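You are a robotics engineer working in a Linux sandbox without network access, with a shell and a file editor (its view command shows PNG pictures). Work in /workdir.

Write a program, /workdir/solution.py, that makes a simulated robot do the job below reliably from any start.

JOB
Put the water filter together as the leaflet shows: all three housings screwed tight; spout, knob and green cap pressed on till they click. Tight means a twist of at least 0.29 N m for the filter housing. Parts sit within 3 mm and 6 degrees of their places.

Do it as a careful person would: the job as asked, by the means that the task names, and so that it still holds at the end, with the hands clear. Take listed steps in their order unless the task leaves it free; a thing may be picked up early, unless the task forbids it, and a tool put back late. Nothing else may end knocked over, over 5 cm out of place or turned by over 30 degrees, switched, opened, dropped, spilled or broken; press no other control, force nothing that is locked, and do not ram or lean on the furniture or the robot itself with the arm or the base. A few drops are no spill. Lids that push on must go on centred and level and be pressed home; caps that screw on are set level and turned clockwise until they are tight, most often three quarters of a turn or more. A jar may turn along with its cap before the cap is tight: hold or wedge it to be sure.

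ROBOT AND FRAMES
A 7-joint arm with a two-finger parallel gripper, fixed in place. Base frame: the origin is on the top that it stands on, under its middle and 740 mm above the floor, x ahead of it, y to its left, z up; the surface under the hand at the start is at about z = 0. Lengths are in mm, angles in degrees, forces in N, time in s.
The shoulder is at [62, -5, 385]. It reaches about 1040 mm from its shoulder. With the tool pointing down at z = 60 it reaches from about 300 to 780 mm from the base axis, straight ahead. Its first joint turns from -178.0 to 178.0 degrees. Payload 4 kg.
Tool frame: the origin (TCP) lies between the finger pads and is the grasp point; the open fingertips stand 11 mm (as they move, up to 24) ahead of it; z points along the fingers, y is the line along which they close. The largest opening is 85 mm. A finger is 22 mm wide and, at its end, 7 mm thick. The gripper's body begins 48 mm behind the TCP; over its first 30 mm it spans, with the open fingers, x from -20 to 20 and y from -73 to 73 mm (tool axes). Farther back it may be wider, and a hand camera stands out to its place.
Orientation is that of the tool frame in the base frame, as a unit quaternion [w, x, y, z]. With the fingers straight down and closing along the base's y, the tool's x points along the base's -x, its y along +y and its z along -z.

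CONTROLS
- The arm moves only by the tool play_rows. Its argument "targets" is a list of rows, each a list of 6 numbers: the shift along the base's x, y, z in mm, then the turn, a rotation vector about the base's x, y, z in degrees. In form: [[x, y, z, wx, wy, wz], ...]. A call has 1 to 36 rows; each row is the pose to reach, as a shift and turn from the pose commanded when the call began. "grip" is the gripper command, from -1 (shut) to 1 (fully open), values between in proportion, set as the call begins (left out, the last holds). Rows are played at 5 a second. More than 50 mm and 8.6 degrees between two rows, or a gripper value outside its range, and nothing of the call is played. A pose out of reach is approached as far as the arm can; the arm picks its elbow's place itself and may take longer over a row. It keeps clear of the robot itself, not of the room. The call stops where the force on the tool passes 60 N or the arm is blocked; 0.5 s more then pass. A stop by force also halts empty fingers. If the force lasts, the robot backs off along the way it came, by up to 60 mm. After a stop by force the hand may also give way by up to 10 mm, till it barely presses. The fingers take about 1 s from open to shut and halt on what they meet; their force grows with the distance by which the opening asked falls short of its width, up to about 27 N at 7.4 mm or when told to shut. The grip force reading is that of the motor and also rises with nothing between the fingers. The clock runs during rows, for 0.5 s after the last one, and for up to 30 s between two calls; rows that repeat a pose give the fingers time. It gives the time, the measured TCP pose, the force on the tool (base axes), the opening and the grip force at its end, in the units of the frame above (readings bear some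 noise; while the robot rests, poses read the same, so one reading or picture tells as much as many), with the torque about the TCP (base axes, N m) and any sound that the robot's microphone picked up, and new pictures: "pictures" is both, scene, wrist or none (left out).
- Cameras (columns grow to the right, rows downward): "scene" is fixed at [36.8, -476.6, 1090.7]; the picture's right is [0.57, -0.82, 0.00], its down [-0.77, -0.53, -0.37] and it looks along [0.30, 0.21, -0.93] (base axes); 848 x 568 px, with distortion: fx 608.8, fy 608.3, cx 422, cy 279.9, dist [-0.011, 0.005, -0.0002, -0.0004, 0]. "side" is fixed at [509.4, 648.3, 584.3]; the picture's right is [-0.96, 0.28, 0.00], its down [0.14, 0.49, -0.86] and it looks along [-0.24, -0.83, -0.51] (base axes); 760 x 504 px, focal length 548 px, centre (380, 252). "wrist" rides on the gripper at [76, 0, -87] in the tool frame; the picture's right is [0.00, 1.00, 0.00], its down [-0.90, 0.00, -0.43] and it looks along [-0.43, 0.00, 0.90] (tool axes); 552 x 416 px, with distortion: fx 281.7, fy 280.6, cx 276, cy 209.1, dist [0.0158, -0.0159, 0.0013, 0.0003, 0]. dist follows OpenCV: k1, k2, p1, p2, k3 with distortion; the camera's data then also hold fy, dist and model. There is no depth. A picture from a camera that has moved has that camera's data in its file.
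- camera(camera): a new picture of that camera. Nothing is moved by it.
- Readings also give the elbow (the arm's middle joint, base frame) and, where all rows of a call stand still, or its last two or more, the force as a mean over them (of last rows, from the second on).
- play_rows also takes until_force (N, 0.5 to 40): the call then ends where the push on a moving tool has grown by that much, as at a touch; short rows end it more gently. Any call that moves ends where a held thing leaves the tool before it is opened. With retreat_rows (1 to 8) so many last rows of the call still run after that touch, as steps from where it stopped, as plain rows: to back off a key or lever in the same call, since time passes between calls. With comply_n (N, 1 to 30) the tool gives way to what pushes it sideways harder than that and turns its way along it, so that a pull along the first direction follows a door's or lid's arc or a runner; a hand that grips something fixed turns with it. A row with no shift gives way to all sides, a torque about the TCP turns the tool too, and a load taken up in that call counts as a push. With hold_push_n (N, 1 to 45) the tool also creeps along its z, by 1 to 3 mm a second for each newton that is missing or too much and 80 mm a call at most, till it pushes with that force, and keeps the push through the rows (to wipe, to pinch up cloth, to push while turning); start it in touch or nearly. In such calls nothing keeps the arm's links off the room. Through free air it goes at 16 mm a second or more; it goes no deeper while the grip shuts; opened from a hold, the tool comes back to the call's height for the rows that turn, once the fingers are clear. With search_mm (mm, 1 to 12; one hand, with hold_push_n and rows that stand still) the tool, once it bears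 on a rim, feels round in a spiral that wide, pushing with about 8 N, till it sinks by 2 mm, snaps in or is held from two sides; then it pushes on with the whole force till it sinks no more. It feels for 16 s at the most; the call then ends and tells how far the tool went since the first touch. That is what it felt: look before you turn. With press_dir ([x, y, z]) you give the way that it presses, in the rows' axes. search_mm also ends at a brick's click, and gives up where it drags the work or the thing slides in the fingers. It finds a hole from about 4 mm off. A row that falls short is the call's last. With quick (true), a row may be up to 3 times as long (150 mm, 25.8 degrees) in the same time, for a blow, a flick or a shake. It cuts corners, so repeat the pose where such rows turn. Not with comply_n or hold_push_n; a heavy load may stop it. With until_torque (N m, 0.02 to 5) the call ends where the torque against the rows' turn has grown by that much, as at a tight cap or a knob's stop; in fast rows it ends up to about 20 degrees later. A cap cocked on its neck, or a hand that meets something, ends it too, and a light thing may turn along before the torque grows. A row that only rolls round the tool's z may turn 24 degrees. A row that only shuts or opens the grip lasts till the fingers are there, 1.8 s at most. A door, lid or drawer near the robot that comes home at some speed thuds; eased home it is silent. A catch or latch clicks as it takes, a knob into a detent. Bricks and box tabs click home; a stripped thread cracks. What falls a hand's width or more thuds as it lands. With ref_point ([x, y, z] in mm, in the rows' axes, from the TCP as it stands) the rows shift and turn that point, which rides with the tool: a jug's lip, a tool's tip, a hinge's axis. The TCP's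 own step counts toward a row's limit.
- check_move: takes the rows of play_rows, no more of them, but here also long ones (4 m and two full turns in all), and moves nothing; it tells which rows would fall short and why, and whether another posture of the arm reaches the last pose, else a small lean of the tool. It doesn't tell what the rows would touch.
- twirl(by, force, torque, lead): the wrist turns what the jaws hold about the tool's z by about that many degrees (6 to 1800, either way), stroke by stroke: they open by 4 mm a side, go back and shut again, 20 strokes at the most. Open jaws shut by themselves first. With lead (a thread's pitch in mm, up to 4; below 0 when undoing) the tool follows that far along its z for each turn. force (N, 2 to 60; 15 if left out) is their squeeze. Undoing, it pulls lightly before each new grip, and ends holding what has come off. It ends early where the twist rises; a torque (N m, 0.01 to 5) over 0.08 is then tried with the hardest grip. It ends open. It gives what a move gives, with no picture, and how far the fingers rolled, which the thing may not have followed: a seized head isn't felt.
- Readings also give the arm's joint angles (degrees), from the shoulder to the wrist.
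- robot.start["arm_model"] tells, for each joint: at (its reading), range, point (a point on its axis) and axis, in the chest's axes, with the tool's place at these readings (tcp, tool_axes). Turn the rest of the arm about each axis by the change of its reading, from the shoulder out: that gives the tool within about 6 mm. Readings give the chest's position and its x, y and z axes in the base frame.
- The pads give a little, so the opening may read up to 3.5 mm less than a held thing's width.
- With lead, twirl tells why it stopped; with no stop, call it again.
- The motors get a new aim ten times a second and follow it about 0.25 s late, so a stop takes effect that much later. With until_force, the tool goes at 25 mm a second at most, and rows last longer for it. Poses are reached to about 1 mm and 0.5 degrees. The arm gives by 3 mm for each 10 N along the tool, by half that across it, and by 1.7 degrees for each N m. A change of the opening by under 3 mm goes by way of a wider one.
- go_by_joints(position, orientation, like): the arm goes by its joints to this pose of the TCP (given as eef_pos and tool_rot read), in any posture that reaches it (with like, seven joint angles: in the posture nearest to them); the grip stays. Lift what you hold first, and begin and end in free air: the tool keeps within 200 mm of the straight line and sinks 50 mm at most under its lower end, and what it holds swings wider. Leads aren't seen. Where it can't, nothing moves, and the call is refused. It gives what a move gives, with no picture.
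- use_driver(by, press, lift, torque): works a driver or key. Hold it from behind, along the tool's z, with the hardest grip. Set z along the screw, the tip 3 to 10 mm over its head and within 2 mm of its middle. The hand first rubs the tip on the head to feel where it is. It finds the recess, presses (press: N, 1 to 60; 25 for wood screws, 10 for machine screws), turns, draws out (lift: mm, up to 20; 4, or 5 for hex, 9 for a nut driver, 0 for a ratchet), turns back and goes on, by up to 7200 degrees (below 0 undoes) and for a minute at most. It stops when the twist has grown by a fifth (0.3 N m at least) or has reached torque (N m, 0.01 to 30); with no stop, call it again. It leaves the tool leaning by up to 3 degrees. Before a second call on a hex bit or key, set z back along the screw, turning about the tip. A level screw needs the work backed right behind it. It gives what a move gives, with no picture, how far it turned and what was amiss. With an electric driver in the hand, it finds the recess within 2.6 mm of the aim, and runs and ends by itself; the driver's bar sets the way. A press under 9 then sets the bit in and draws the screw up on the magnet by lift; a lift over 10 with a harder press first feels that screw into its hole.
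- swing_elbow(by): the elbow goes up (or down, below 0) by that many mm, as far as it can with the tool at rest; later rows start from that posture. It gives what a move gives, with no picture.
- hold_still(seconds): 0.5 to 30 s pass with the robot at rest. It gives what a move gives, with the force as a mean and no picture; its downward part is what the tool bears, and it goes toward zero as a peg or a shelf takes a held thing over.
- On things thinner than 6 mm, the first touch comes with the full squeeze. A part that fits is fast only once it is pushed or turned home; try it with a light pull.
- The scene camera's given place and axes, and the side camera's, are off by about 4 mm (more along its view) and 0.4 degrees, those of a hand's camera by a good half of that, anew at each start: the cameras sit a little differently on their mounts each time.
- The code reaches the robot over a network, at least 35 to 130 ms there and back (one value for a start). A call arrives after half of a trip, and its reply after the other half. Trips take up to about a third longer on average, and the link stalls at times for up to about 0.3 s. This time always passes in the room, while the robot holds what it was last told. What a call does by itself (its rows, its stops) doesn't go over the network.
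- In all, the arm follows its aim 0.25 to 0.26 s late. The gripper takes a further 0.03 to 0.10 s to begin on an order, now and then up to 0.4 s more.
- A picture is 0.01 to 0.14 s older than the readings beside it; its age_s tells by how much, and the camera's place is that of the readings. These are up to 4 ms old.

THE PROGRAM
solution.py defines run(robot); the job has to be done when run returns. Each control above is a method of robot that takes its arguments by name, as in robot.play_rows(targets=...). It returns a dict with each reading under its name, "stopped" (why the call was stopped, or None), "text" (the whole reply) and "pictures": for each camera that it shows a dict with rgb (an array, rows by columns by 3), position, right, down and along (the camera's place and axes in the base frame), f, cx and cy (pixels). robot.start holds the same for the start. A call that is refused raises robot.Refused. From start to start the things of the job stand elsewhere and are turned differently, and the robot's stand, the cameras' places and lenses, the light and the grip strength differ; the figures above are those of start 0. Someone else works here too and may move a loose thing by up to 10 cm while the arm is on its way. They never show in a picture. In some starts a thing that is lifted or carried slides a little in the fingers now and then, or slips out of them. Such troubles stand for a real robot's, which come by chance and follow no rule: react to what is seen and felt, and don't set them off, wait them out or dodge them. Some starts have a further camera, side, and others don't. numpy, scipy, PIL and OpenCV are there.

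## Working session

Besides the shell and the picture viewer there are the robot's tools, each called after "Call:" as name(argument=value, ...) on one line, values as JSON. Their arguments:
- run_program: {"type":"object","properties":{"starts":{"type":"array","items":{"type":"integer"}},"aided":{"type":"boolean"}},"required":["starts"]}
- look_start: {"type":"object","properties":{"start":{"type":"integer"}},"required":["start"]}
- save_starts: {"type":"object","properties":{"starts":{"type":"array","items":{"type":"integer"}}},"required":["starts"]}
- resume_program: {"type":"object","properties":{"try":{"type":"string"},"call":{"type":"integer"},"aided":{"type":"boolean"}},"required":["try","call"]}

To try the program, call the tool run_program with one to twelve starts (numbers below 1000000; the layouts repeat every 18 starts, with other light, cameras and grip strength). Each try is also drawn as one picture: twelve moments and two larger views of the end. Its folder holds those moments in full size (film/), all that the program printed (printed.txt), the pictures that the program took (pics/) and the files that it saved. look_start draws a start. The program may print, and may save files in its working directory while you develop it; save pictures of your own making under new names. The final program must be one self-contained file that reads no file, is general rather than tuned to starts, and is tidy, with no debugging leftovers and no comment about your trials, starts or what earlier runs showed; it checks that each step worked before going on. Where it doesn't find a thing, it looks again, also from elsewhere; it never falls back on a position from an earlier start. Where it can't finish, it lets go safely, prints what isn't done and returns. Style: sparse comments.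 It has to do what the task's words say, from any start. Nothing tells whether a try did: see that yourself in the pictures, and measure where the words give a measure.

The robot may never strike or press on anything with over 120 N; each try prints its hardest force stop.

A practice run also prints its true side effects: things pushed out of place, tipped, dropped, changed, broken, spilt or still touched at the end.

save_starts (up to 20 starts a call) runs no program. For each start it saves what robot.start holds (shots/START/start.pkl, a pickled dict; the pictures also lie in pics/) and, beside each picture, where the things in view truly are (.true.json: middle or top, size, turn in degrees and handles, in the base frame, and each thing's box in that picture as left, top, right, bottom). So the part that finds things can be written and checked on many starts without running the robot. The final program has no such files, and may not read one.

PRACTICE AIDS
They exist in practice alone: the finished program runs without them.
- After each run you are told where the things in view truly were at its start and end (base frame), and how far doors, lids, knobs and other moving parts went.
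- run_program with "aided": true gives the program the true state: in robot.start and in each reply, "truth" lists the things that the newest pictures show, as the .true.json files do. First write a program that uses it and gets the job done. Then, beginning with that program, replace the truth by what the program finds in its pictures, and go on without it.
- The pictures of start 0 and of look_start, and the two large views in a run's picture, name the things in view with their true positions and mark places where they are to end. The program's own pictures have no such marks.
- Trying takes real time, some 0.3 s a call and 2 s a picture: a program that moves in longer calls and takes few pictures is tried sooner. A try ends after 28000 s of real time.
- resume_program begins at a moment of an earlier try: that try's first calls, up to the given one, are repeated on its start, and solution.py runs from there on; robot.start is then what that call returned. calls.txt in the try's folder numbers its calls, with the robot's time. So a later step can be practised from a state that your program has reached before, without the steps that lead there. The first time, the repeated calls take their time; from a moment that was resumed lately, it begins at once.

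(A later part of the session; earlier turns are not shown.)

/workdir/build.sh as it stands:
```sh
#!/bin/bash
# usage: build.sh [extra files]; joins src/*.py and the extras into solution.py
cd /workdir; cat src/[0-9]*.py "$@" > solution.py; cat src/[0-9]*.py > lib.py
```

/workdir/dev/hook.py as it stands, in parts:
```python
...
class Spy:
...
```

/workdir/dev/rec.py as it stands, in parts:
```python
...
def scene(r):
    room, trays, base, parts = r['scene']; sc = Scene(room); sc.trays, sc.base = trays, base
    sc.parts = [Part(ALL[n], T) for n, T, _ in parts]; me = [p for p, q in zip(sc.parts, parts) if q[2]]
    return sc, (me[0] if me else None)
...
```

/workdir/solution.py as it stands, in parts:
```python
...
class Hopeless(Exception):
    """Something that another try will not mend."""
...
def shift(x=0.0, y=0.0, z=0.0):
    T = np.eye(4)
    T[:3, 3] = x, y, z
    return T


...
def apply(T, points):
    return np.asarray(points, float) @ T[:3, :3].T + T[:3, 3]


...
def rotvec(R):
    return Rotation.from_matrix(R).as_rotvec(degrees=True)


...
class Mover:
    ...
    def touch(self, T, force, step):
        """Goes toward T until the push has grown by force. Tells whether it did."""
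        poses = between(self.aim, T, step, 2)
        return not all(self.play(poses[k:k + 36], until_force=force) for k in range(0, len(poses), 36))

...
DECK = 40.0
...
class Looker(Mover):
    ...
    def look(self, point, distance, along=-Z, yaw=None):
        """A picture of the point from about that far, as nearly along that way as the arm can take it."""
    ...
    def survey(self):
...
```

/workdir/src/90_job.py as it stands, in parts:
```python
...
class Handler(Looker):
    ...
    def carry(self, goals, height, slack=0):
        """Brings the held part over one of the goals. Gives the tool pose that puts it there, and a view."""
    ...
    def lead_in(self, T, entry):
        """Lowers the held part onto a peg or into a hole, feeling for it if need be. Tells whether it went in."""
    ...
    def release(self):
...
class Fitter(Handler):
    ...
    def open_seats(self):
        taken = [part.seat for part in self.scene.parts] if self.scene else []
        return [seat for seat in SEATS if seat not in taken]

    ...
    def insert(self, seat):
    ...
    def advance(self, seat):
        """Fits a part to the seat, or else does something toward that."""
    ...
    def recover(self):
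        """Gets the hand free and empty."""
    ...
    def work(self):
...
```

```bash
cd /workdir && cat src/90_job.py
```

```text
# ---------------------------------------------------------------- handling the parts

YAWS = np.arange(0, 360, 10)
NO_GOOD = 1e4
Grasp = collections.namedtuple('Grasp', 'cost T posture opening hold')


class Handler(Looker):
    """Picks parts up, carries them and puts them down."""

    def ease(self, poses, width, opening, rise, but):
        """What it costs to work at each of the tool poses, coming from rise above them, and the postures there."""
        scene, arm = self.scene, self.arm
        cost, postures = np.full(len(poses), NO_GOOD), np.zeros((len(poses), 7))
        tilt = np.degrees(np.arccos(np.clip(-poses[:, 2, 2], -1, 1)))
        good = (tilt < 56) & (np.abs(poses[:, 2, 1]) < 0.2)
        good[good] = room_to_spare(hand_spheres(width), poses[good], scene.floors()) > 0.3
        poses, solids = poses[good], scene.solids(but) + ROBOT_BODY
        if not len(poses):
            return cost, postures
        low, spare = arm.solve(poses)
        high, spare_high = arm.solve(shift(z=rise) @ poses, low)
        spare = np.minimum(spare, spare_high)
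        room, free = (np.min([room_to_spare(hand_spheres(gap, care), shift(z=up) @ poses, solids)
                              for gap, up in states], 0)
                      for care, states in ((0.3, [(width, 0), (opening, 0), (opening, rise / 3)]),
                                           (1.0, [(opening, 4), (opening, rise)])))
        links = np.minimum(*(arm.room(q, scene.solids(but)) for q in (low, high)))
        free = np.minimum(free, links)
        cost[good] = (tilt[good] + 60 * np.abs(poses[:, 2, 1]) + 2 * np.maximum(15 - spare, 0)
                      + 0.02 * np.abs(low - self.joints).max(1)
                      + 8 * np.maximum(2.5 - room, 0) + 8 * np.maximum(6 - free, 0) + 0.2 * np.maximum(25 - free, 0)
                      + NO_GOOD * ((spare < 0) | (np.minimum(room, links) < 0.4)))
        postures[good] = low
        return cost, postures

    def plan_grasp(self, part, goals, entry):
        """The best grasp on a part with which it can also be put at one of the goals, if there is any."""
        kind, best = part.kind, Grasp(NO_GOOD / 2, None, None, None, None)
        upright = max(lean_of(part.T), lean_of(goals[0])) < 8
        pitches = np.arange(-45, 46, 7.5) if upright else np.arange(-180, 180, 7.5)
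        sides, spins = ((0, 180, 90, 270), [0]) if kind is SPOUT else ([0], YAWS)
        turns = np.array([pointing(side, pitch) for side in sides for pitch in pitches])
        spins = np.array([turn(Z, spin) for spin in spins])
        for rank, (height, depth) in enumerate(kind.grips):
            if best.cost <= 20 * rank:
                break
            tools = shift(z=height) @ turns @ shift(z=depth - fingertip(kind.width))
            tools = tools[room_to_spare(hand_spheres(kind.width + 4, 0.3), tools, kind.blocks) > 0.5]
            there = self.ease((goals[:, None] @ tools).reshape(-1, 4, 4), kind.width, kind.width + 8, entry + 25, part)
            there = there[0].reshape(len(goals), -1).min(0) + 20 * rank
            if kind is SPOUT:
                there += 60 * (tools[:, 0, 0] > 0.5)  # The arch would hide the foot from the camera.
            tools, there = tools[there < NO_GOOD / 2], there[there < NO_GOOD / 2]
            poses = (part.T @ spins[:, None] @ tools).reshape(-1, 4, 4)
            for extra, spread in ((0, 16), (25, 8)):
                if len(tools) and best.cost > extra + there.min():
                    cost, postures = self.ease(poses, kind.width, kind.width + spread, 60, part)
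                    cost += np.tile(there, len(spins)) + extra
                    k = cost.argmin()
                    if cost[k] < best.cost:
                        best = Grasp(cost[k], poses[k], postures[k], kind.width + spread, inv(tools[k % len(tools)]))
        return None if best.T is None else best

    def above(self, T, posture, height):
        T = shift(z=height) @ T
        self.go(T, self.arm.solve(T, posture)[0][0])

    def gripping(self, kind):
        return kind.width - 6 < self.gap < kind.width + 4

    def pick(self, part, grasp, lift=45):
        kind, scene = part.kind, self.scene
        self.grip(grasp.opening)
        top = apply(part.T, kind.points)[:, 2].max()
        self.above(grasp.T, grasp.posture, top + 22 - apply(grasp.T, Z * fingertip(grasp.opening))[2])
        view = self.picture()
        fit = Fit([view], kind, part.T, (3, 3, 0, 0, 0, 3 * (lean_of(part.T) % 175 > 20)), scene.screens(part),
                  shift(*part.middle), (10, 6, 3, 2))
        self.debug('hover', part, fit, [view])
        if fit.score < 0.4:
            part.lost = True
            raise Trouble(f'the {kind.name} is not where it was')
        T = fit.T @ inv(part.T) @ grasp.T
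        part.T = fit.T
        for other in scene.neighbours(part):
            if not scene.shows(other, [view]):
                self.say(f'NEIGHBOUR {other.kind.name}')
        self.line(shift(z=self.aim[2, 3] - T[2, 3]) @ T)
        part.lost = True
        if self.touch(shift(z=3) @ T, 6, 5):
            raise Trouble(f'the fingers met something beside the {kind.name}')
        self.settle(T)
        self.grip(0)
        self.say('shut')
        if not self.gripping(kind):
            self.grip(grasp.opening)
            raise Trouble(f'the {kind.name} was missed')
        self.held, self.hold, part.lost = part, grasp.hold, False
        self.rise(lift, 15)

    def measure_hold(self, view):
        """Sees whether the part has slid in the fingers, and takes note of it. Tells whether it has."""
        kind, T = self.held.kind, self.pose @ self.hold
        if not self.gripping(kind):
            raise Trouble(f'the {kind.name} slipped out of the fingers')
        pads = self.pose @ shift(z=fingertip(kind.width) - 8)
        offsets = grid((-12, 12.1), (-12, 12.1), 2).reshape(-1, 3) @ pads[:3, [0, 2, 1]].T
        squat = kind in (CAP, KNOB, STOPPER)  # Their lean does not show, and pressing rights it.
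        leeway = (2, 0.4, 1) if squat else (2, 0.4, 1, 3, 4) if kind is RING else (3, 0.4, 3, 0.5, 3)
        fits = []
        for angle in [0] if squat else np.arange(-30, 31, 3):
            turned = pads @ turn(Y, angle) @ inv(pads) @ T
            like = likeness([view], kind, turned, offsets, ()) - 0.004 * np.linalg.norm(offsets, axis=1)
            fits += [Fit([view], kind, guess, leeway, axes=pads, reaches=(12, 8, 5, 3, 2))
                     for guess in (turned, shift(*offsets[like.argmax()]) @ turned)]
        slid = max(fits, key=lambda fit: fit.score + 0.3 * likeness([view], kind, fit.T, np.zeros((1, 3)), ())[0]
                   - 0.002 * angle_between(fit.T[:3, 2], T[:3, 2])
                   - 0.012 * np.linalg.norm(apply(fit.T @ inv(T), pads[:3, 3]) - pads[:3, 3]))
        same = Fit([view], kind, T, (0.3, 0.3, 0.3, 0.2, 0.2), axes=pads, reaches=(3, 2))
        self.debug('held', self.held, slid, [view], f'same {same.score:.2f}')
        if slid.score < same.score + 0.12 or np.linalg.norm(apply(slid.T - T, kind.points), axis=1).max() < 2.5:
            return False
        self.hold = inv(self.pose) @ slid.T
        self.say(f'SLID {np.round((slid.T - T)[:3, 3], 1)}')
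        return True

    def carry(self, goals, height, slack=0):
        """Brings the held part over one of the goals. Gives the tool pose that puts it there, and a view."""
        part, kind = self.held, self.held.kind
        for _ in range(4):
            poses = goals @ inv(self.hold)
            cost, postures = self.ease(shift(z=slack) @ poses, kind.width, kind.width + 8, height - slack, part)
            if cost.min() > NO_GOOD / 2:
                raise NoWay(f'the {kind.name} is held awkwardly')
            self.above(poses[cost.argmin()], postures[cost.argmin()], height)
            view = self.picture()
            if not self.measure_hold(view):
                return poses[cost.argmin()], view
        raise Trouble(f'the {kind.name} keeps sliding in the fingers')

    def lower(self, T, force, beyond, step):
        """Lowers the tool until it pushes with that force. Gives its height over T."""
        self.touch(shift(z=T[2, 3] - beyond - self.aim[2, 3]) @ self.aim, force, step)
        self.say(f'lowered {force}: {np.round((self.pose - T)[:3, 3], 1)}')
        return self.pose[2, 3] - T[2, 3]

    def lead_in(self, T, entry):
        """Lowers the held part onto a peg or into a hole, feeling for it if need be. Tells whether it went in."""
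        self.settle(shift(z=entry + 4) @ T)
        height = self.lower(T, 3, 1, 1.2)
        if 0.55 * entry < height < entry + 3.5:
            self.play([self.aim] * 8, hold_push_n=8, search_mm=4, press_dir=[0, 0, -1])
            self.aim = self.pose
            height = self.pose[2, 3] - T[2, 3]
            self.say(f'felt: {np.round((self.pose - T)[:3, 3], 1)}')
        return height < 0.55 * entry

    def release(self):
        part, self.held = self.held, None
        part.T = self.pose @ self.hold
        self.grip(part.kind.width + 8)
        if part.kind is SPOUT:
            self.line(self.aim @ shift(z=-60), 20)
        else:
            self.rise(45)

    def rests(self, part, *turns):
        """Poses at a free spot for a part turned in these ways."""
        kind = part.kind
        if kind is SPOUT and lean_of(turns[0]) < 1:
            return np.array([shift(*self.scene.stand[:3, 3]) @ turn(Z, yaw) for yaw in YAWS])
        spot = shift(*self.scene.free_spot(part, self.arm.foot))
        return np.array([spot @ turn(Z, yaw) @ grounded(kind, T, Z * kind.height / 2) for T in turns for yaw in YAWS])

    def beds(self, part):
        """Poses on its side at a free spot, from which a part is easily stood up."""
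        kind = part.kind
        goals = self.rests(part, *(turn(X if kind is SPOUT else Y, lean) for lean in (90, -90)))
        tools = np.array([shift(z=kind.height / 2) @ pointing(side, 45) @ shift(z=-fingertip(kind.width))
                          for side in (0, 90, 180, 270)])
        cost = self.ease((goals[:, None] @ tools).reshape(-1, 4, 4), kind.width, kind.width + 16, 60, part)[0]
        cost = cost.reshape(len(goals), -1).min(1)
        return goals[cost < cost.min() + 15]

    def set_down(self, goals):
        part = self.held
        T, _ = self.carry(goals, 35, 12)
        if part.kind is SPOUT and lean_of(goals[0]) < 1:
            if not self.lead_in(T, 16):
                self.rise(25)
                raise Trouble('the spout did not go onto its stand')
        else:
            self.lower(T, 3, 6, 2)
        self.release()
        part.upset = True
        self.inspect(part)

    def put_aside(self):
        """Puts the held part down upright, or else as it is held."""
        part = self.held
        try:
            self.set_down(self.rests(part, HERE))
        except NoWay:
            self.set_down(self.rests(part, self.aim @ self.hold))


# ---------------------------------------------------------------- the job

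class Seat:
    """Where a part's foot is put on the base, from how far above that it is led in, and how far it sinks afterwards."""

    def __init__(self, kind, x, y, z, entry, push=0, clicks=False, sink=0):
        self.kind, self.place, self.entry = kind, shift(x, y, z), entry
        self.push, self.clicks, self.sink = push, clicks, sink

    def goals(self, base):
        return np.array([base @ self.place @ turn(Z, yaw) for yaw in ([0] if self.kind is SPOUT else YAWS)])

    def home(self, base):
        return base @ self.place @ shift(z=-self.sink)


SEATS = [Seat(CAP, -65, -44, DECK, 9, 17, True), Seat(KNOB, 122, -36, DECK, 10, 17, True),
         *(Seat(RING, *neck, DECK + 6.5, 6, sink=6.5) for neck in NECKS),
         *(Seat(kind, *neck, DECK, 18, 10) for kind, neck in zip(CARTRIDGES, NECKS)),
         *(Seat(STOPPER, *neck, 125.3, 7, 12) for neck in NECKS),
         *(Seat(HOUSING, *neck, 52, 90, sink=7.5) for neck in NECKS),
         Seat(SPOUT, 126, 30, DECK, 18, 17, True)]


class Fitter(Handler):
    """Fits the parts in the leaflet's order."""

    def open_seats(self):
        taken = [part.seat for part in self.scene.parts] if self.scene else []
        return [seat for seat in SEATS if seat not in taken]

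    def base_has_moved(self, seat, view):
        scene = self.scene
        fit = Fit([view], BASE, scene.base, (3, 3, 0, 0, 0, 1.5), scene.screens(), reaches=(10, 6, 3, 2))
        self.debug('base', None, fit, [view])
        return fit.seen > 0.12 and (fit.score < 0.5 or np.linalg.norm(apply(fit.T - scene.base, seat.place[:3, 3])) > 2)

    def press_on(self, seat, T, extra):
        self.sounds.clear()
        if not self.lead_in(T, seat.entry):
            return False
        height = self.lower(T, seat.push + extra, 7, 0.6)
        if seat.clicks:
            return 'snap' in self.sounds
        return -5 < height < 0.55 * seat.entry

    def set_on_neck(self, T):
        """Lowers a housing over its cartridge. Tells whether it came down onto the neck."""
        if self.touch(shift(z=12) @ T, 4, 3):
            return False
        self.settle(shift(z=7) @ T)
        return self.lower(T, 4, 6, 1) < 4.5

    def screw_down(self, part, seat):
        """Screws a housing that stands on its neck tight."""
        height, depth = HOUSING.grips[0]
        self.held = None
        part.T, part.lost, part.upset = self.scene.base @ seat.place, True, True
        self.grip(HOUSING.width + 12)
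        T = (shift(*part.T[:3, 3]) @ shift(z=height) @ pointing(heading(-self.aim[:3, 0]))
             @ shift(z=depth - fingertip(HOUSING.width)))
        self.line(T, 10)
        self.settle(T)
        rolled = 0
        for _ in range(4):
            self.note(self.robot.twirl(by=720, force=25, torque=0.4, lead=3))
            self.aim = self.pose
            rolled += self.reply['fingers rolled']
            self.say(f'twirl: {np.round((self.pose - T)[:3, 3], 1)} {self.reply.get("fingers rolled")}')
            if 'torque asked for' in self.stopped:
                break
        tight = 'torque asked for' in self.stopped
        if tight and rolled < 600:
            tight = False
            self.note(self.robot.twirl(by=-rolled - 180, force=25, lead=-3))
            self.aim = self.pose
        self.grip(HOUSING.width + 12)
        self.rise(45)
        if not tight:
            raise Trouble('a housing did not come tight')

    def insert(self, seat):
        part, kind, scene = self.held, seat.kind, self.scene
        for attempt in range(3):
            T, view = self.carry(seat.goals(scene.base), seat.entry + 20)
            if attempt == 1 or self.base_has_moved(seat, view):
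                self.measure_base(seat.place[0, 3] / 2)
                T, view = self.carry(seat.goals(scene.base), seat.entry + 20)
            if kind is RING:
                self.settle(shift(z=seat.entry + 4) @ T)
                self.lower(T, 3, 0, 1.5)
                break
            if self.set_on_neck(T) if kind is HOUSING else self.press_on(seat, T, 3 * attempt):
                break
            self.rise(T[2, 3] + seat.entry + 20 - self.aim[2, 3], 15)
        else:
            raise Trouble(f'the {kind.name} did not go on')
        self.sounds.clear()
        if kind is HOUSING:
            self.screw_down(part, seat)
        else:
            self.release()
        part.T, part.seat, part.lost, part.upset = seat.home(scene.base), seat, False, False
        views = self.measure_base(seat.place[0, 3] / 2) if kind is HOUSING else [self.picture()]
        if 'pop' in self.sounds or not (self.sits(part, views) or self.sits(part, self.look_round(part.middle, 230, 0.6))):
            part.seat, part.lost, part.upset = None, True, True
            raise Trouble(f'the {kind.name} does not sit right')

    def sits(self, part, views):
        kind = part.kind
        leeway = (1, 1, 2, 3, 3, 0) if kind is RING else (1, 1, 2, 0, 0, 3 * (kind is SPOUT))
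        fit = Fit(views, kind, part.T, leeway, self.scene.screens(part))
        self.debug('seated', part, fit, views)
        off = inv(part.T) @ fit.T
        return fit.score > 0.4 and np.linalg.norm(off[:3, 3]) < 2.7 and np.linalg.norm(rotvec(off[:3, :3])) < 5

    def on_seat(self, part):
        """The seat that a loose part is at, if any."""
        return next((seat for seat in self.open_seats() if seat.kind is part.kind and np.linalg.norm(
            (self.scene.base @ seat.place)[:2, 3] - part.middle[:2]) < 20), None)

    def look_for(self, part):
        """Finds a lost part, which may have stayed on its seat or on its stand."""
        scene, seat = self.scene, self.on_seat(part)
        self.grip(85)
        if seat:
            home = seat.home(scene.base)
            part.T = home
            if self.inspect(part, [shift(z=up) @ home for up in (0, 4, 8)]):
                return
        elif part.kind is SPOUT:
            last, part.T = part.T, scene.stand
            if self.inspect(part):
                return
            part.T, part.upset = last, True
        self.find_again(part)

    def advance(self, seat):
        """Fits a part to the seat, or else does something toward that."""
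        scene = self.scene
        for part in scene.parts:
            if part.lost:
                return self.look_for(part)
        goals = seat.goals(scene.base)
        loose = [part for part in scene.parts if part.kind is seat.kind and not part.seat]
        part = loose[0]
        if len(loose) > 1:
            part = min(loose, key=lambda part: -NO_GOOD * (self.on_seat(part) is seat)
                       + (self.plan_grasp(part, goals, seat.entry) or [NO_GOOD])[0])
        if part.kind in (KNOB, STOPPER, SPOUT) and not part.upset and not self.inspect(part):
            raise Trouble(f'the {part.kind.name} is not where it was')
        lift = max(45, seat.entry + 20) if self.on_seat(part) else 45
        if lean_of(part.T) < 50 and (grasp := self.plan_grasp(part, goals, seat.entry)):
            self.pick(part, grasp, lift)
            return self.insert(seat)
        moves = [(part, self.rests(part, HERE)), (part, self.beds(part))]
        moves += [(other, self.rests(other, HERE)) for other in scene.neighbours(part) if other.kind is not SPOUT]
        for mover, goals in moves:
            if grasp := self.plan_grasp(mover, goals, 15):
                self.say(f'MOVE {mover.kind.name} from lean {lean_of(mover.T):.0f} to {lean_of(goals[0]):.0f} cost {grasp.cost:.0f}')
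                self.pick(mover, grasp, lift)
                return self.set_down(goals)
        part.lost = True
        raise Trouble(f'the {part.kind.name} is out of reach')

    def recover(self):
        """Gets the hand free and empty."""
        part = self.held
        if part and self.gripping(part.kind):
            return self.put_aside()
        if part:
            part.T, part.lost, part.upset, self.held = self.pose @ self.hold, True, True, None
            self.note(self.robot.hold_still(seconds=2))
        self.aim = self.pose
        self.rise(max(0, min(80, 190 - self.aim[2, 3])))

    def work(self):
        troubled, tries = False, collections.Counter()
        while seats := self.open_seats():
            tries[seats[0]] += 1
            if tries[seats[0]] > 16:
                raise Hopeless(f'the {seats[0].kind.name} could not be fitted')
            try:
                if troubled:
                    self.recover()
                troubled = False
                self.advance(seats[0])
            except Trouble as trouble:
                print(f'Trying again, as {trouble}.')
                troubled = True
```

```bash
cd /workdir && cat dev/hook.py dev/drop.py dev/short.py dev/sus.py dev/rec.py dev/ed.py dev/util.py dev/offline.py; ls runs
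```

```text
import json, pickle, time, traceback
np.set_printoptions(suppress=True, linewidth=200)
KEYS = {'vent cap': 'vent', 'ring': 'ring', 'knob': 'knob', 'stopper': 'stopper', 'housing': 'housing', 'spout': 'spout'}
class Spy:
    def __init__(s, robot): s.r = robot; s.truth = robot.start.get('truth'); s.n = 0; s.start = robot.start; s.Refused = robot.Refused
    def __getattr__(s, name):
        f = getattr(s.r, name)
        def call(**k):
            r = f(**k); s.n += 1
            if r.get('truth'): s.truth = r['truth']
            if r.get('heard') or (r['stopped'] and "row's line" not in r['stopped']): print('   ~', s.n, name, r['stopped'], r.get('heard', ''))
            return r
        return call
class Dev(Fitter):
    records = []
    def picture(s):
        v = super().picture(); v.n = s.robot.n; v.gap = s.gap; v.tool = s.pose; return v
    def advance(s, seat):
        print(seat.kind.name.upper(), s.robot.n, s.reply['clock']); return super().advance(seat)
    def say(s, text):
        print('  ', s.robot.n, s.reply['clock'], text, 'gap', s.gap, 'F', np.round(s.force, 1), 'stop' if s.stopped else '')
    def debug(s, tag, part, fit, views, more=''):
        name = part.kind.name if part else 'base'
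        line = f'{tag} {name} {[v.n for v in views]} score {fit.score:.2f} seen {fit.seen:.1f} p {np.round(getattr(fit, "p", np.zeros(6))[:6], 1)} lean {angle_between(fit.T[:3, 2], Z):.0f}'
        if hasattr(fit, 'worth'): line += f' worth {fit.worth:.2f}'
        line += ' ' + more
        t = None
        if part and s.robot.truth:
            c = apply(fit.T, (27 * (part.kind is SPOUT), 0, part.kind.height / 2))
            ts = [t for t in s.robot.truth if KEYS.get(name, name.split()[0]) in t['name']]
            if ts:
                t = min(ts, key=lambda t: np.linalg.norm(t['centre'] - c)); line += f' err {np.round(c - t["centre"], 1)} true tilt {t["tilt"]}'
        print('  ', line)
        s.records.append(dict(tag=tag, name=name, T=fit.T, prior=s.pose @ s.hold if tag == 'held' else part.T if part else s.scene.base, truth=t, score=fit.score,
                              views=[(v.n, v.T, v.gap, v.tool) for v in views], scene=(s.scene.room, s.scene.trays, s.scene.base, [(p.kind.name, p.T, p is part) for p in s.scene.parts if p is part or not p.lost])))
        pickle.dump(s.records, open('records.pkl', 'wb'))
def run(robot):
    import sys
    so = sys.stdout; out = sys.stdout = open('log.txt', 'w', buffering=1); last = 'DONE'
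    m = globals().get('Test', Dev)(Spy(robot))
    try:
        m.survey()
        print('survey', m.reply['clock'], 'mount', np.round(m.mount[:3, 3], 1), np.round(rotvec(m.mount[:3, :3]), 2), 'bias', np.round(m.bias, 1), 'missing', [p.kind.name for p in m.scene.parts if p.lost])
        m.work()
        print('DONE', m.reply['clock'])
    except Exception as e:
        traceback.print_exc(file=out); last = 'FAIL ' + repr(e); print(last)
        robot.camera(camera='wrist'); robot.camera(camera='scene')
    out.close(); sys.stdout = so; print(last)

class Test(Dev):
    dropped = set()
    def insert(s, seat):
        key = (seat.kind.name, SEATS.index(seat) % 3 == 0 and seat.kind in (HOUSING, STOPPER, RING))
        if key not in s.dropped:
            s.dropped.add(key); rng = np.random.default_rng(int(s.reply['clock'] * 10))
            s.rise(rng.uniform(10, 50) + 40 * (seat.kind is HOUSING))
            T = s.aim @ turn(Y, rng.choice([-1, 1]) * rng.uniform(15, 40))
            q, spare = s.arm.solve(T, s.joints)
            if spare[0] > 0 and room_to_spare(s.spheres(), T, s.obstacles() + ROBOT_BODY)[0] > 3: s.line(T)
            print('   DROP', s.robot.n, np.round(s.pose[:3, 3]), 'lean', round(lean_of(s.pose @ s.hold)))
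            s.grip(85); s.grip(0)
            raise Trouble('test drop')
        return super().insert(seat)
"""one line per step"""
import sys, re
for d in sys.argv[1:]:
    print('==', d); out = ''
    for l in open(d + '/log.txt'):
        l = re.sub(r'\s+', ' ', l).strip(); l = re.sub(r' gap [\d.]+ F \[[^\]]*\]', '', l); l = re.sub(r'^\d+ [\d.]+ ', '', l)
        if re.match(r'[A-Z ]+ \d+ [\d.]+$', l) and not l.startswith('DROP'): print(out); out = l.split()[0][:4] + ' ' + l.split()[-2] + ':'; continue
        m = re.match(r'(\w+) (\w+).*score ([\d.]+).*lean (\d+)( worth [\d.]+)?(.*err \[([^\]]*)\] true tilt (\d+))?', l)
        if m:
            e = max(abs(float(x)) for x in m[7].split()) if m[7] else 0
            if m[1] == 'base' and float(m[3]) > .5: continue
            l = f"{m[1]} {m[3][1:]}" + (f" w{m[5][8:]}" if m[5] else '') + (f" L{m[4]}/{m[8]}" if int(m[4]) > 5 or int(m[8] or 0) > 5 else '') + (f" e{e}" if e > 2 else '')
        l = re.sub(r'lowered (\d+): \[.* (\S+) ?\]( stop)?', r'low\1 \2', re.sub(r'\s+\]', ']', l)).replace('Trying again, as ', '! ')
        l = re.sub(r'~ \d+ \w+ (stopped in row \d+: )?', '~', l).replace("the force on the tool changed by as much as was asked; the commanded pose now lies on the row's line, as far along as the tool got", '').replace('it sank and bears again, or is held from two sides', 'sank').replace('; the commanded pose is now the measured one', '').replace('the twist at the wrist rose to the torque asked for', 'tq')
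        if l != 'shut': out += ' ' + l[:110] + ';'
    print(out)
"""prints the suspicious lines of logs"""
import sys, re, numpy as np, glob
for f in sys.argv[1:]:
    print('==', f); head = ''
    for l in open(f + '/log.txt'):
        l = l.rstrip(); show = False
        if not l.startswith(' '): 
            head = l
            if not re.match(r'[A-Z ]+ \d', l) or l.startswith('DONE'): print(l[:200])
            continue
        m = re.search(r'err \[([^\]]*)\]', l); p = re.search(r' p \[([^\]]*)\]', l); s = re.search(r'score ([\d.]+)', l); t = re.search(r'true tilt (\d+)', l); le = re.search(r'lean (\d+)', l)
        if s:
            if float(s[1]) < 0.55: show = True
            if m and np.abs(np.array(m[1].split(), float)).max() > 2.2: show = True
            if p and ('held' in l or 'base' in l or 'seated' in l or 'hover' in l):
                v = np.abs(np.array(p[1].split(), float))
                if v[:3].max() > 2 or v[3:].max() > (6 if 'held' in l else 1.5): show = True
            if t and le and abs(int(t[1]) - int(le[1])) > 5: show = True
        elif 'lowered' in l:
            v = np.array(re.search(r'\[([^\]]*)\]', l)[1].split(), float)
            if abs(v[2]) > 2.2 or np.abs(v[:2]).max() > 1.5: show = True
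        elif re.search(r'shut gap|twirl|~.*changed by as much.*snap$', l): show = 'twirl:' in l and not re.search(r' (720|3[3-8]\d)\.0 ', l)
        else: show = True
        if show: print('  ', head.split(' ')[0][:5], re.sub(r' +', ' ', l)[:170])
from dev.data import *
ALL = {k.name: k for k in KINDS.values()}
def load(d):
    calls = [l.split() for l in open(d + '/calls.txt')]
    cams = [int(c[0]) for c in calls if c[3] == 'camera']
    fs = sorted((f for f in glob.glob(d + '/pics/*.png') if not os.path.basename(f).startswith('000')), key=lambda f: int(os.path.basename(f).split('_')[0]))
    files = dict(zip(cams, fs)); R = pickle.load(open(d + '/records.pkl', 'rb'))
    for r in R: r['files'] = files; r['dir'] = d; r['kind'] = ALL.get(r['name'], BASE)
    return R
def views(r):
    out = []
    for n, T, gap, tool in r['views']:
        v = V(r['files'][n], gap, tool); v.T = T; v.gap = gap; out.append(v)
    return out
def scene(r):
    room, trays, base, parts = r['scene']; sc = Scene(room); sc.trays, sc.base = trays, base
    sc.parts = [Part(ALL[n], T) for n, T, _ in parts]; me = [p for p, q in zip(sc.parts, parts) if q[2]]
    return sc, (me[0] if me else None)
def recs(pat, tag=None, name=None):
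    return [r for d in sorted(glob.glob(pat)) for r in load(d) if (tag is None or r['tag'] == tag) and (name is None or name in r['name'])]
def sub(f, a, b):
    f='/workdir/'+f; s=open(f).read(); assert s.count(a)==1, (f, s.count(a), a); open(f,'w').write(s.replace(a,b))
def cut(f, a, b, new):
    f='/workdir/'+f; s=open(f).read(); assert s.count(a)==1, (f, s.count(a), a); i=s.index(a); j=s.index(b,i) if b else len(s); open(f,'w').write(s[:i]+new+s[j:])
import sys; sys.path.insert(0,'/workdir')
from lib import *
import geo, glob, json
CAM = shift(76, 0, -87); CAM[:3, :3] = Rotation.from_matrix(np.transpose([[0,1,0],[-.9026,0,-.4305],[-.4305,0,.9026]])).as_matrix()
def V(f, gap=85, pose=None):
    v = View(geo.load(f[:-4] if f.endswith('.png') else f))
    if 'wrist' in f:
        v.tool = v.T @ inv(CAM) if pose is None else np.array(pose)
        v.hand = hand_solids(v.tool, gap)
    return v
def canvas(view, scale=2, gamma=.7):
    return cv2.resize((255*np.clip(view.rgb[:,:,::-1]/255,0,1)**gamma).astype(np.uint8),None,fx=scale,fy=scale,interpolation=cv2.INTER_CUBIC)
def draw(view, pts, col=(0,255,255), im=None, scale=2, r=12):
    if im is None: im=canvas(view, scale)
    for p in pts:
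        if np.isfinite(p).all() and np.abs(p).max()<5000: cv2.circle(im,tuple(np.round(((p+.5)*scale-.5)*16).astype(int).tolist()),r,col,-1,cv2.LINE_AA,4)
    return im
def overlay(view, shape, T, scale=2, im=None, solids=(), col=(0,255,255)):
    if im is None: im=canvas(view, scale)
    for k,P,n,c in shape.outlines(view,T,solids):
        draw(view,view.project(apply(T,P)),col,im,scale)
    return im
def crop(im, view, P, size, scale):
    c=((view.project(np.array(P,float))+.5)*scale).astype(int); im=cv2.copyMakeBorder(im,size,size,size,size,0); c=np.clip(c,0,np.array(im.shape[1::-1])-2*size)+size
    return im[c[1]-size//2:c[1]+size//2,c[0]-size//2:c[0]+size//2].copy()
def label(im, text):
    cv2.putText(im,str(text),(4,15),0,.45,(0,0,0),3); cv2.putText(im,str(text),(4,15),0,.45,(0,255,255),1); return im
def tile(ims,cols,out='/workdir/pics/a.png'):
    h=max(i.shape[0] for i in ims);w=max(i.shape[1] for i in ims)
    ims=[cv2.copyMakeBorder(i,0,h-i.shape[0],0,w-i.shape[1],0) for i in ims]
    while len(ims)%cols: ims.append(ims[0]*0)
    cv2.imwrite(out,np.vstack([np.hstack(ims[i:i+cols]) for i in range(0,len(ims),cols)]))
from dev.data import *
import sys, time
class Fake:
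    def __init__(s, i): s.start = pickle.load(open(f'shots/{i}/start.pkl', 'rb'))
def world(i):
    m = Fitter(Fake(i)); T = things(i)
    R = [t for t in T if t['name'] == 'sealing ring']
    F = shift(*np.mean([t['centre'][:2] for t in R], 0)) @ turn(Z, R[0]['yaw'] + 90)
    sc = m.scene = Scene(F); sc.trays = [F @ inv(RACK)]
    for t in T:
        k = key(t)
        if k == 'base': sc.base = tpose(t) @ shift(y=-9.5)
        elif k == 'spout':
            S = shift(*t['centre'][:2]) @ turn(Z, t['yaw']) @ shift(-28)
            sc.trays.append(S @ turn(Z, 90) @ shift(20.3, -46.8)); sc.stand = sc.spout_stand(); sc.parts.append(Part(SPOUT, sc.stand))
        elif t['tilt'] > 20:
            P = resting(KINDS[k], 41)[0][(i * 5) % 24]; sc.parts.append(Part(KINDS[k], shift(*t['centre'][:2]) @ P))
        else:
            P = tpose(t); P[2, 3] = 12 if k == 'ring' else sc.on_floor(P[None, :3, 3])[0, 2]; sc.parts.append(Part(KINDS[k], P))
    return m
if __name__ == '__main__':
  for i in map(int, sys.argv[1:]):
    m = world(i); out = []; t0 = time.time()
    for seat in SEATS:
        goal = m.scene.base @ seat.place; goals = seat.goals(m.scene.base)
        loose = [p for p in m.scene.parts if p.kind is seat.kind and not p.seat]
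        if not loose: out.append('none'); continue
        plans = [m.plan_grasp(p, goals, seat.entry) or (1e4, None, 0, 0, 0) for p in loose]; k = int(np.argmin([p[0] for p in plans])); c, T, q, o, _ = plans[k]
        out.append('%s:%s' % (seat.kind.name[:3], 'XXXX' if T is None else '%d/%d' % (c, angle_between(T[:3, 2], -Z))))
        loose[k].T, loose[k].seat = goal @ shift(z=-seat.sink), seat
    print(i, ' '.join(out), round(time.time() - t0), flush=True)
002_start7
003_start0
004_start1
005_start5
006_start5
007_start5
008_start5
009_start5
010_start0
010_start12
010_start14
010_start16
010_start20
010_start3
010_start42
010_start9
011_start1
011_start101
011_start121
011_start141
011_start161
011_start22
011_start43
011_start62
011_start82
012_start0
012_start1
012_start12
012_start14
012_start17
012_start5
013_start5
014_start5
015_start0
015_start1
015_start12
015_start14
015_start7
015_start9
016_start13
016_start5
017_start13
017_start5
018_start13
018_start5
```

```bash
cd /workdir && mkdir -p old/src_018 && cp src/* old/src_018/ && cat > /tmp/e.py <<'EOF'
import sys; sys.path.insert(0,'/workdir')
from dev.ed import *
sub('src/90_job.py', "self.lead_in(T, 16)", "self.lead_in(T, 20)")
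sub('src/90_job.py', "T, _ = self.carry(goals, 35, 12)", "T, _ = self.carry(goals, 38, 12)")
cut('src/90_job.py', "    def work(self):", None, '''    def work(self):
        troubled, tries = False, collections.Counter()
        while seats := self.open_seats():
            tries[seats[0]] += 1
            if tries[seats[0]] > 16:
                raise Hopeless(f'the {seats[0].kind.name} could not be fitted')
            try:
                if troubled:
                    self.recover()
                troubled = False
                if self.scene and self.scene.parts:
                    self.advance(seats[0])
                else:
                    self.survey()
            except (Trouble, self.robot.Refused) as trouble:
                print(f'Trying again, as {trouble}.')
                troubled = True

    def let_go(self):
        """Puts down what is held, at worst straight below the hand."""
        for _ in range(2):
            with contextlib.suppress(Trouble, self.robot.Refused):
                return self.recover()
        with contextlib.suppress(Trouble, self.robot.Refused):
            if self.held:
                self.touch(shift(z=-self.aim[2, 3]) @ self.aim, 4, 4)
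                self.release()

    def withdraw(self):
        with contextlib.suppress(Trouble, self.robot.Refused):
            if self.scene and self.scene.base is not None:
                self.look(apply(self.scene.base, Z * DECK), 450)


def run(robot):
    fitter = Fitter(robot)
    try:
        fitter.work()
    except Hopeless as reason:
        fitter.let_go()
        print(f'Giving up, as {reason}. Not fitted:', ', '.join(seat.kind.name for seat in fitter.open_seats()))
    else:
        print('The water filter is put together.')
    fitter.withdraw()
''')
cut('dev/hook.py', "def run(robot):", None, '''    def survey(m):
        super().survey()
        print('survey', m.reply['clock'], 'mount', np.round(m.mount[:3, 3], 1), np.round(rotvec(m.mount[:3, :3]), 2), 'bias', np.round(m.bias, 1), 'missing', [p.kind.name for p in m.scene.parts if p.lost])
real_run = run
def run(robot):
    import sys
    global Fitter
    so = sys.stdout; out = sys.stdout = open('log.txt', 'w', buffering=1)
    Fitter = globals().get('Test', Dev); spy = Spy(robot)
    try:
        real_run(spy)
    except Exception as e:
        traceback.print_exc(file=out); print('FAIL ' + repr(e))
    out.close(); sys.stdout = so
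    L = open('log.txt').read().splitlines(); print(L[-1], spy.n, 'calls;', sum('Trying' in l for l in L), 'troubles')
''')
EOF
python3 /tmp/e.py && ./build.sh dev/hook.py && python3 -c "import ast;ast.parse(open('solution.py').read())"
```

```text
(no output)
```

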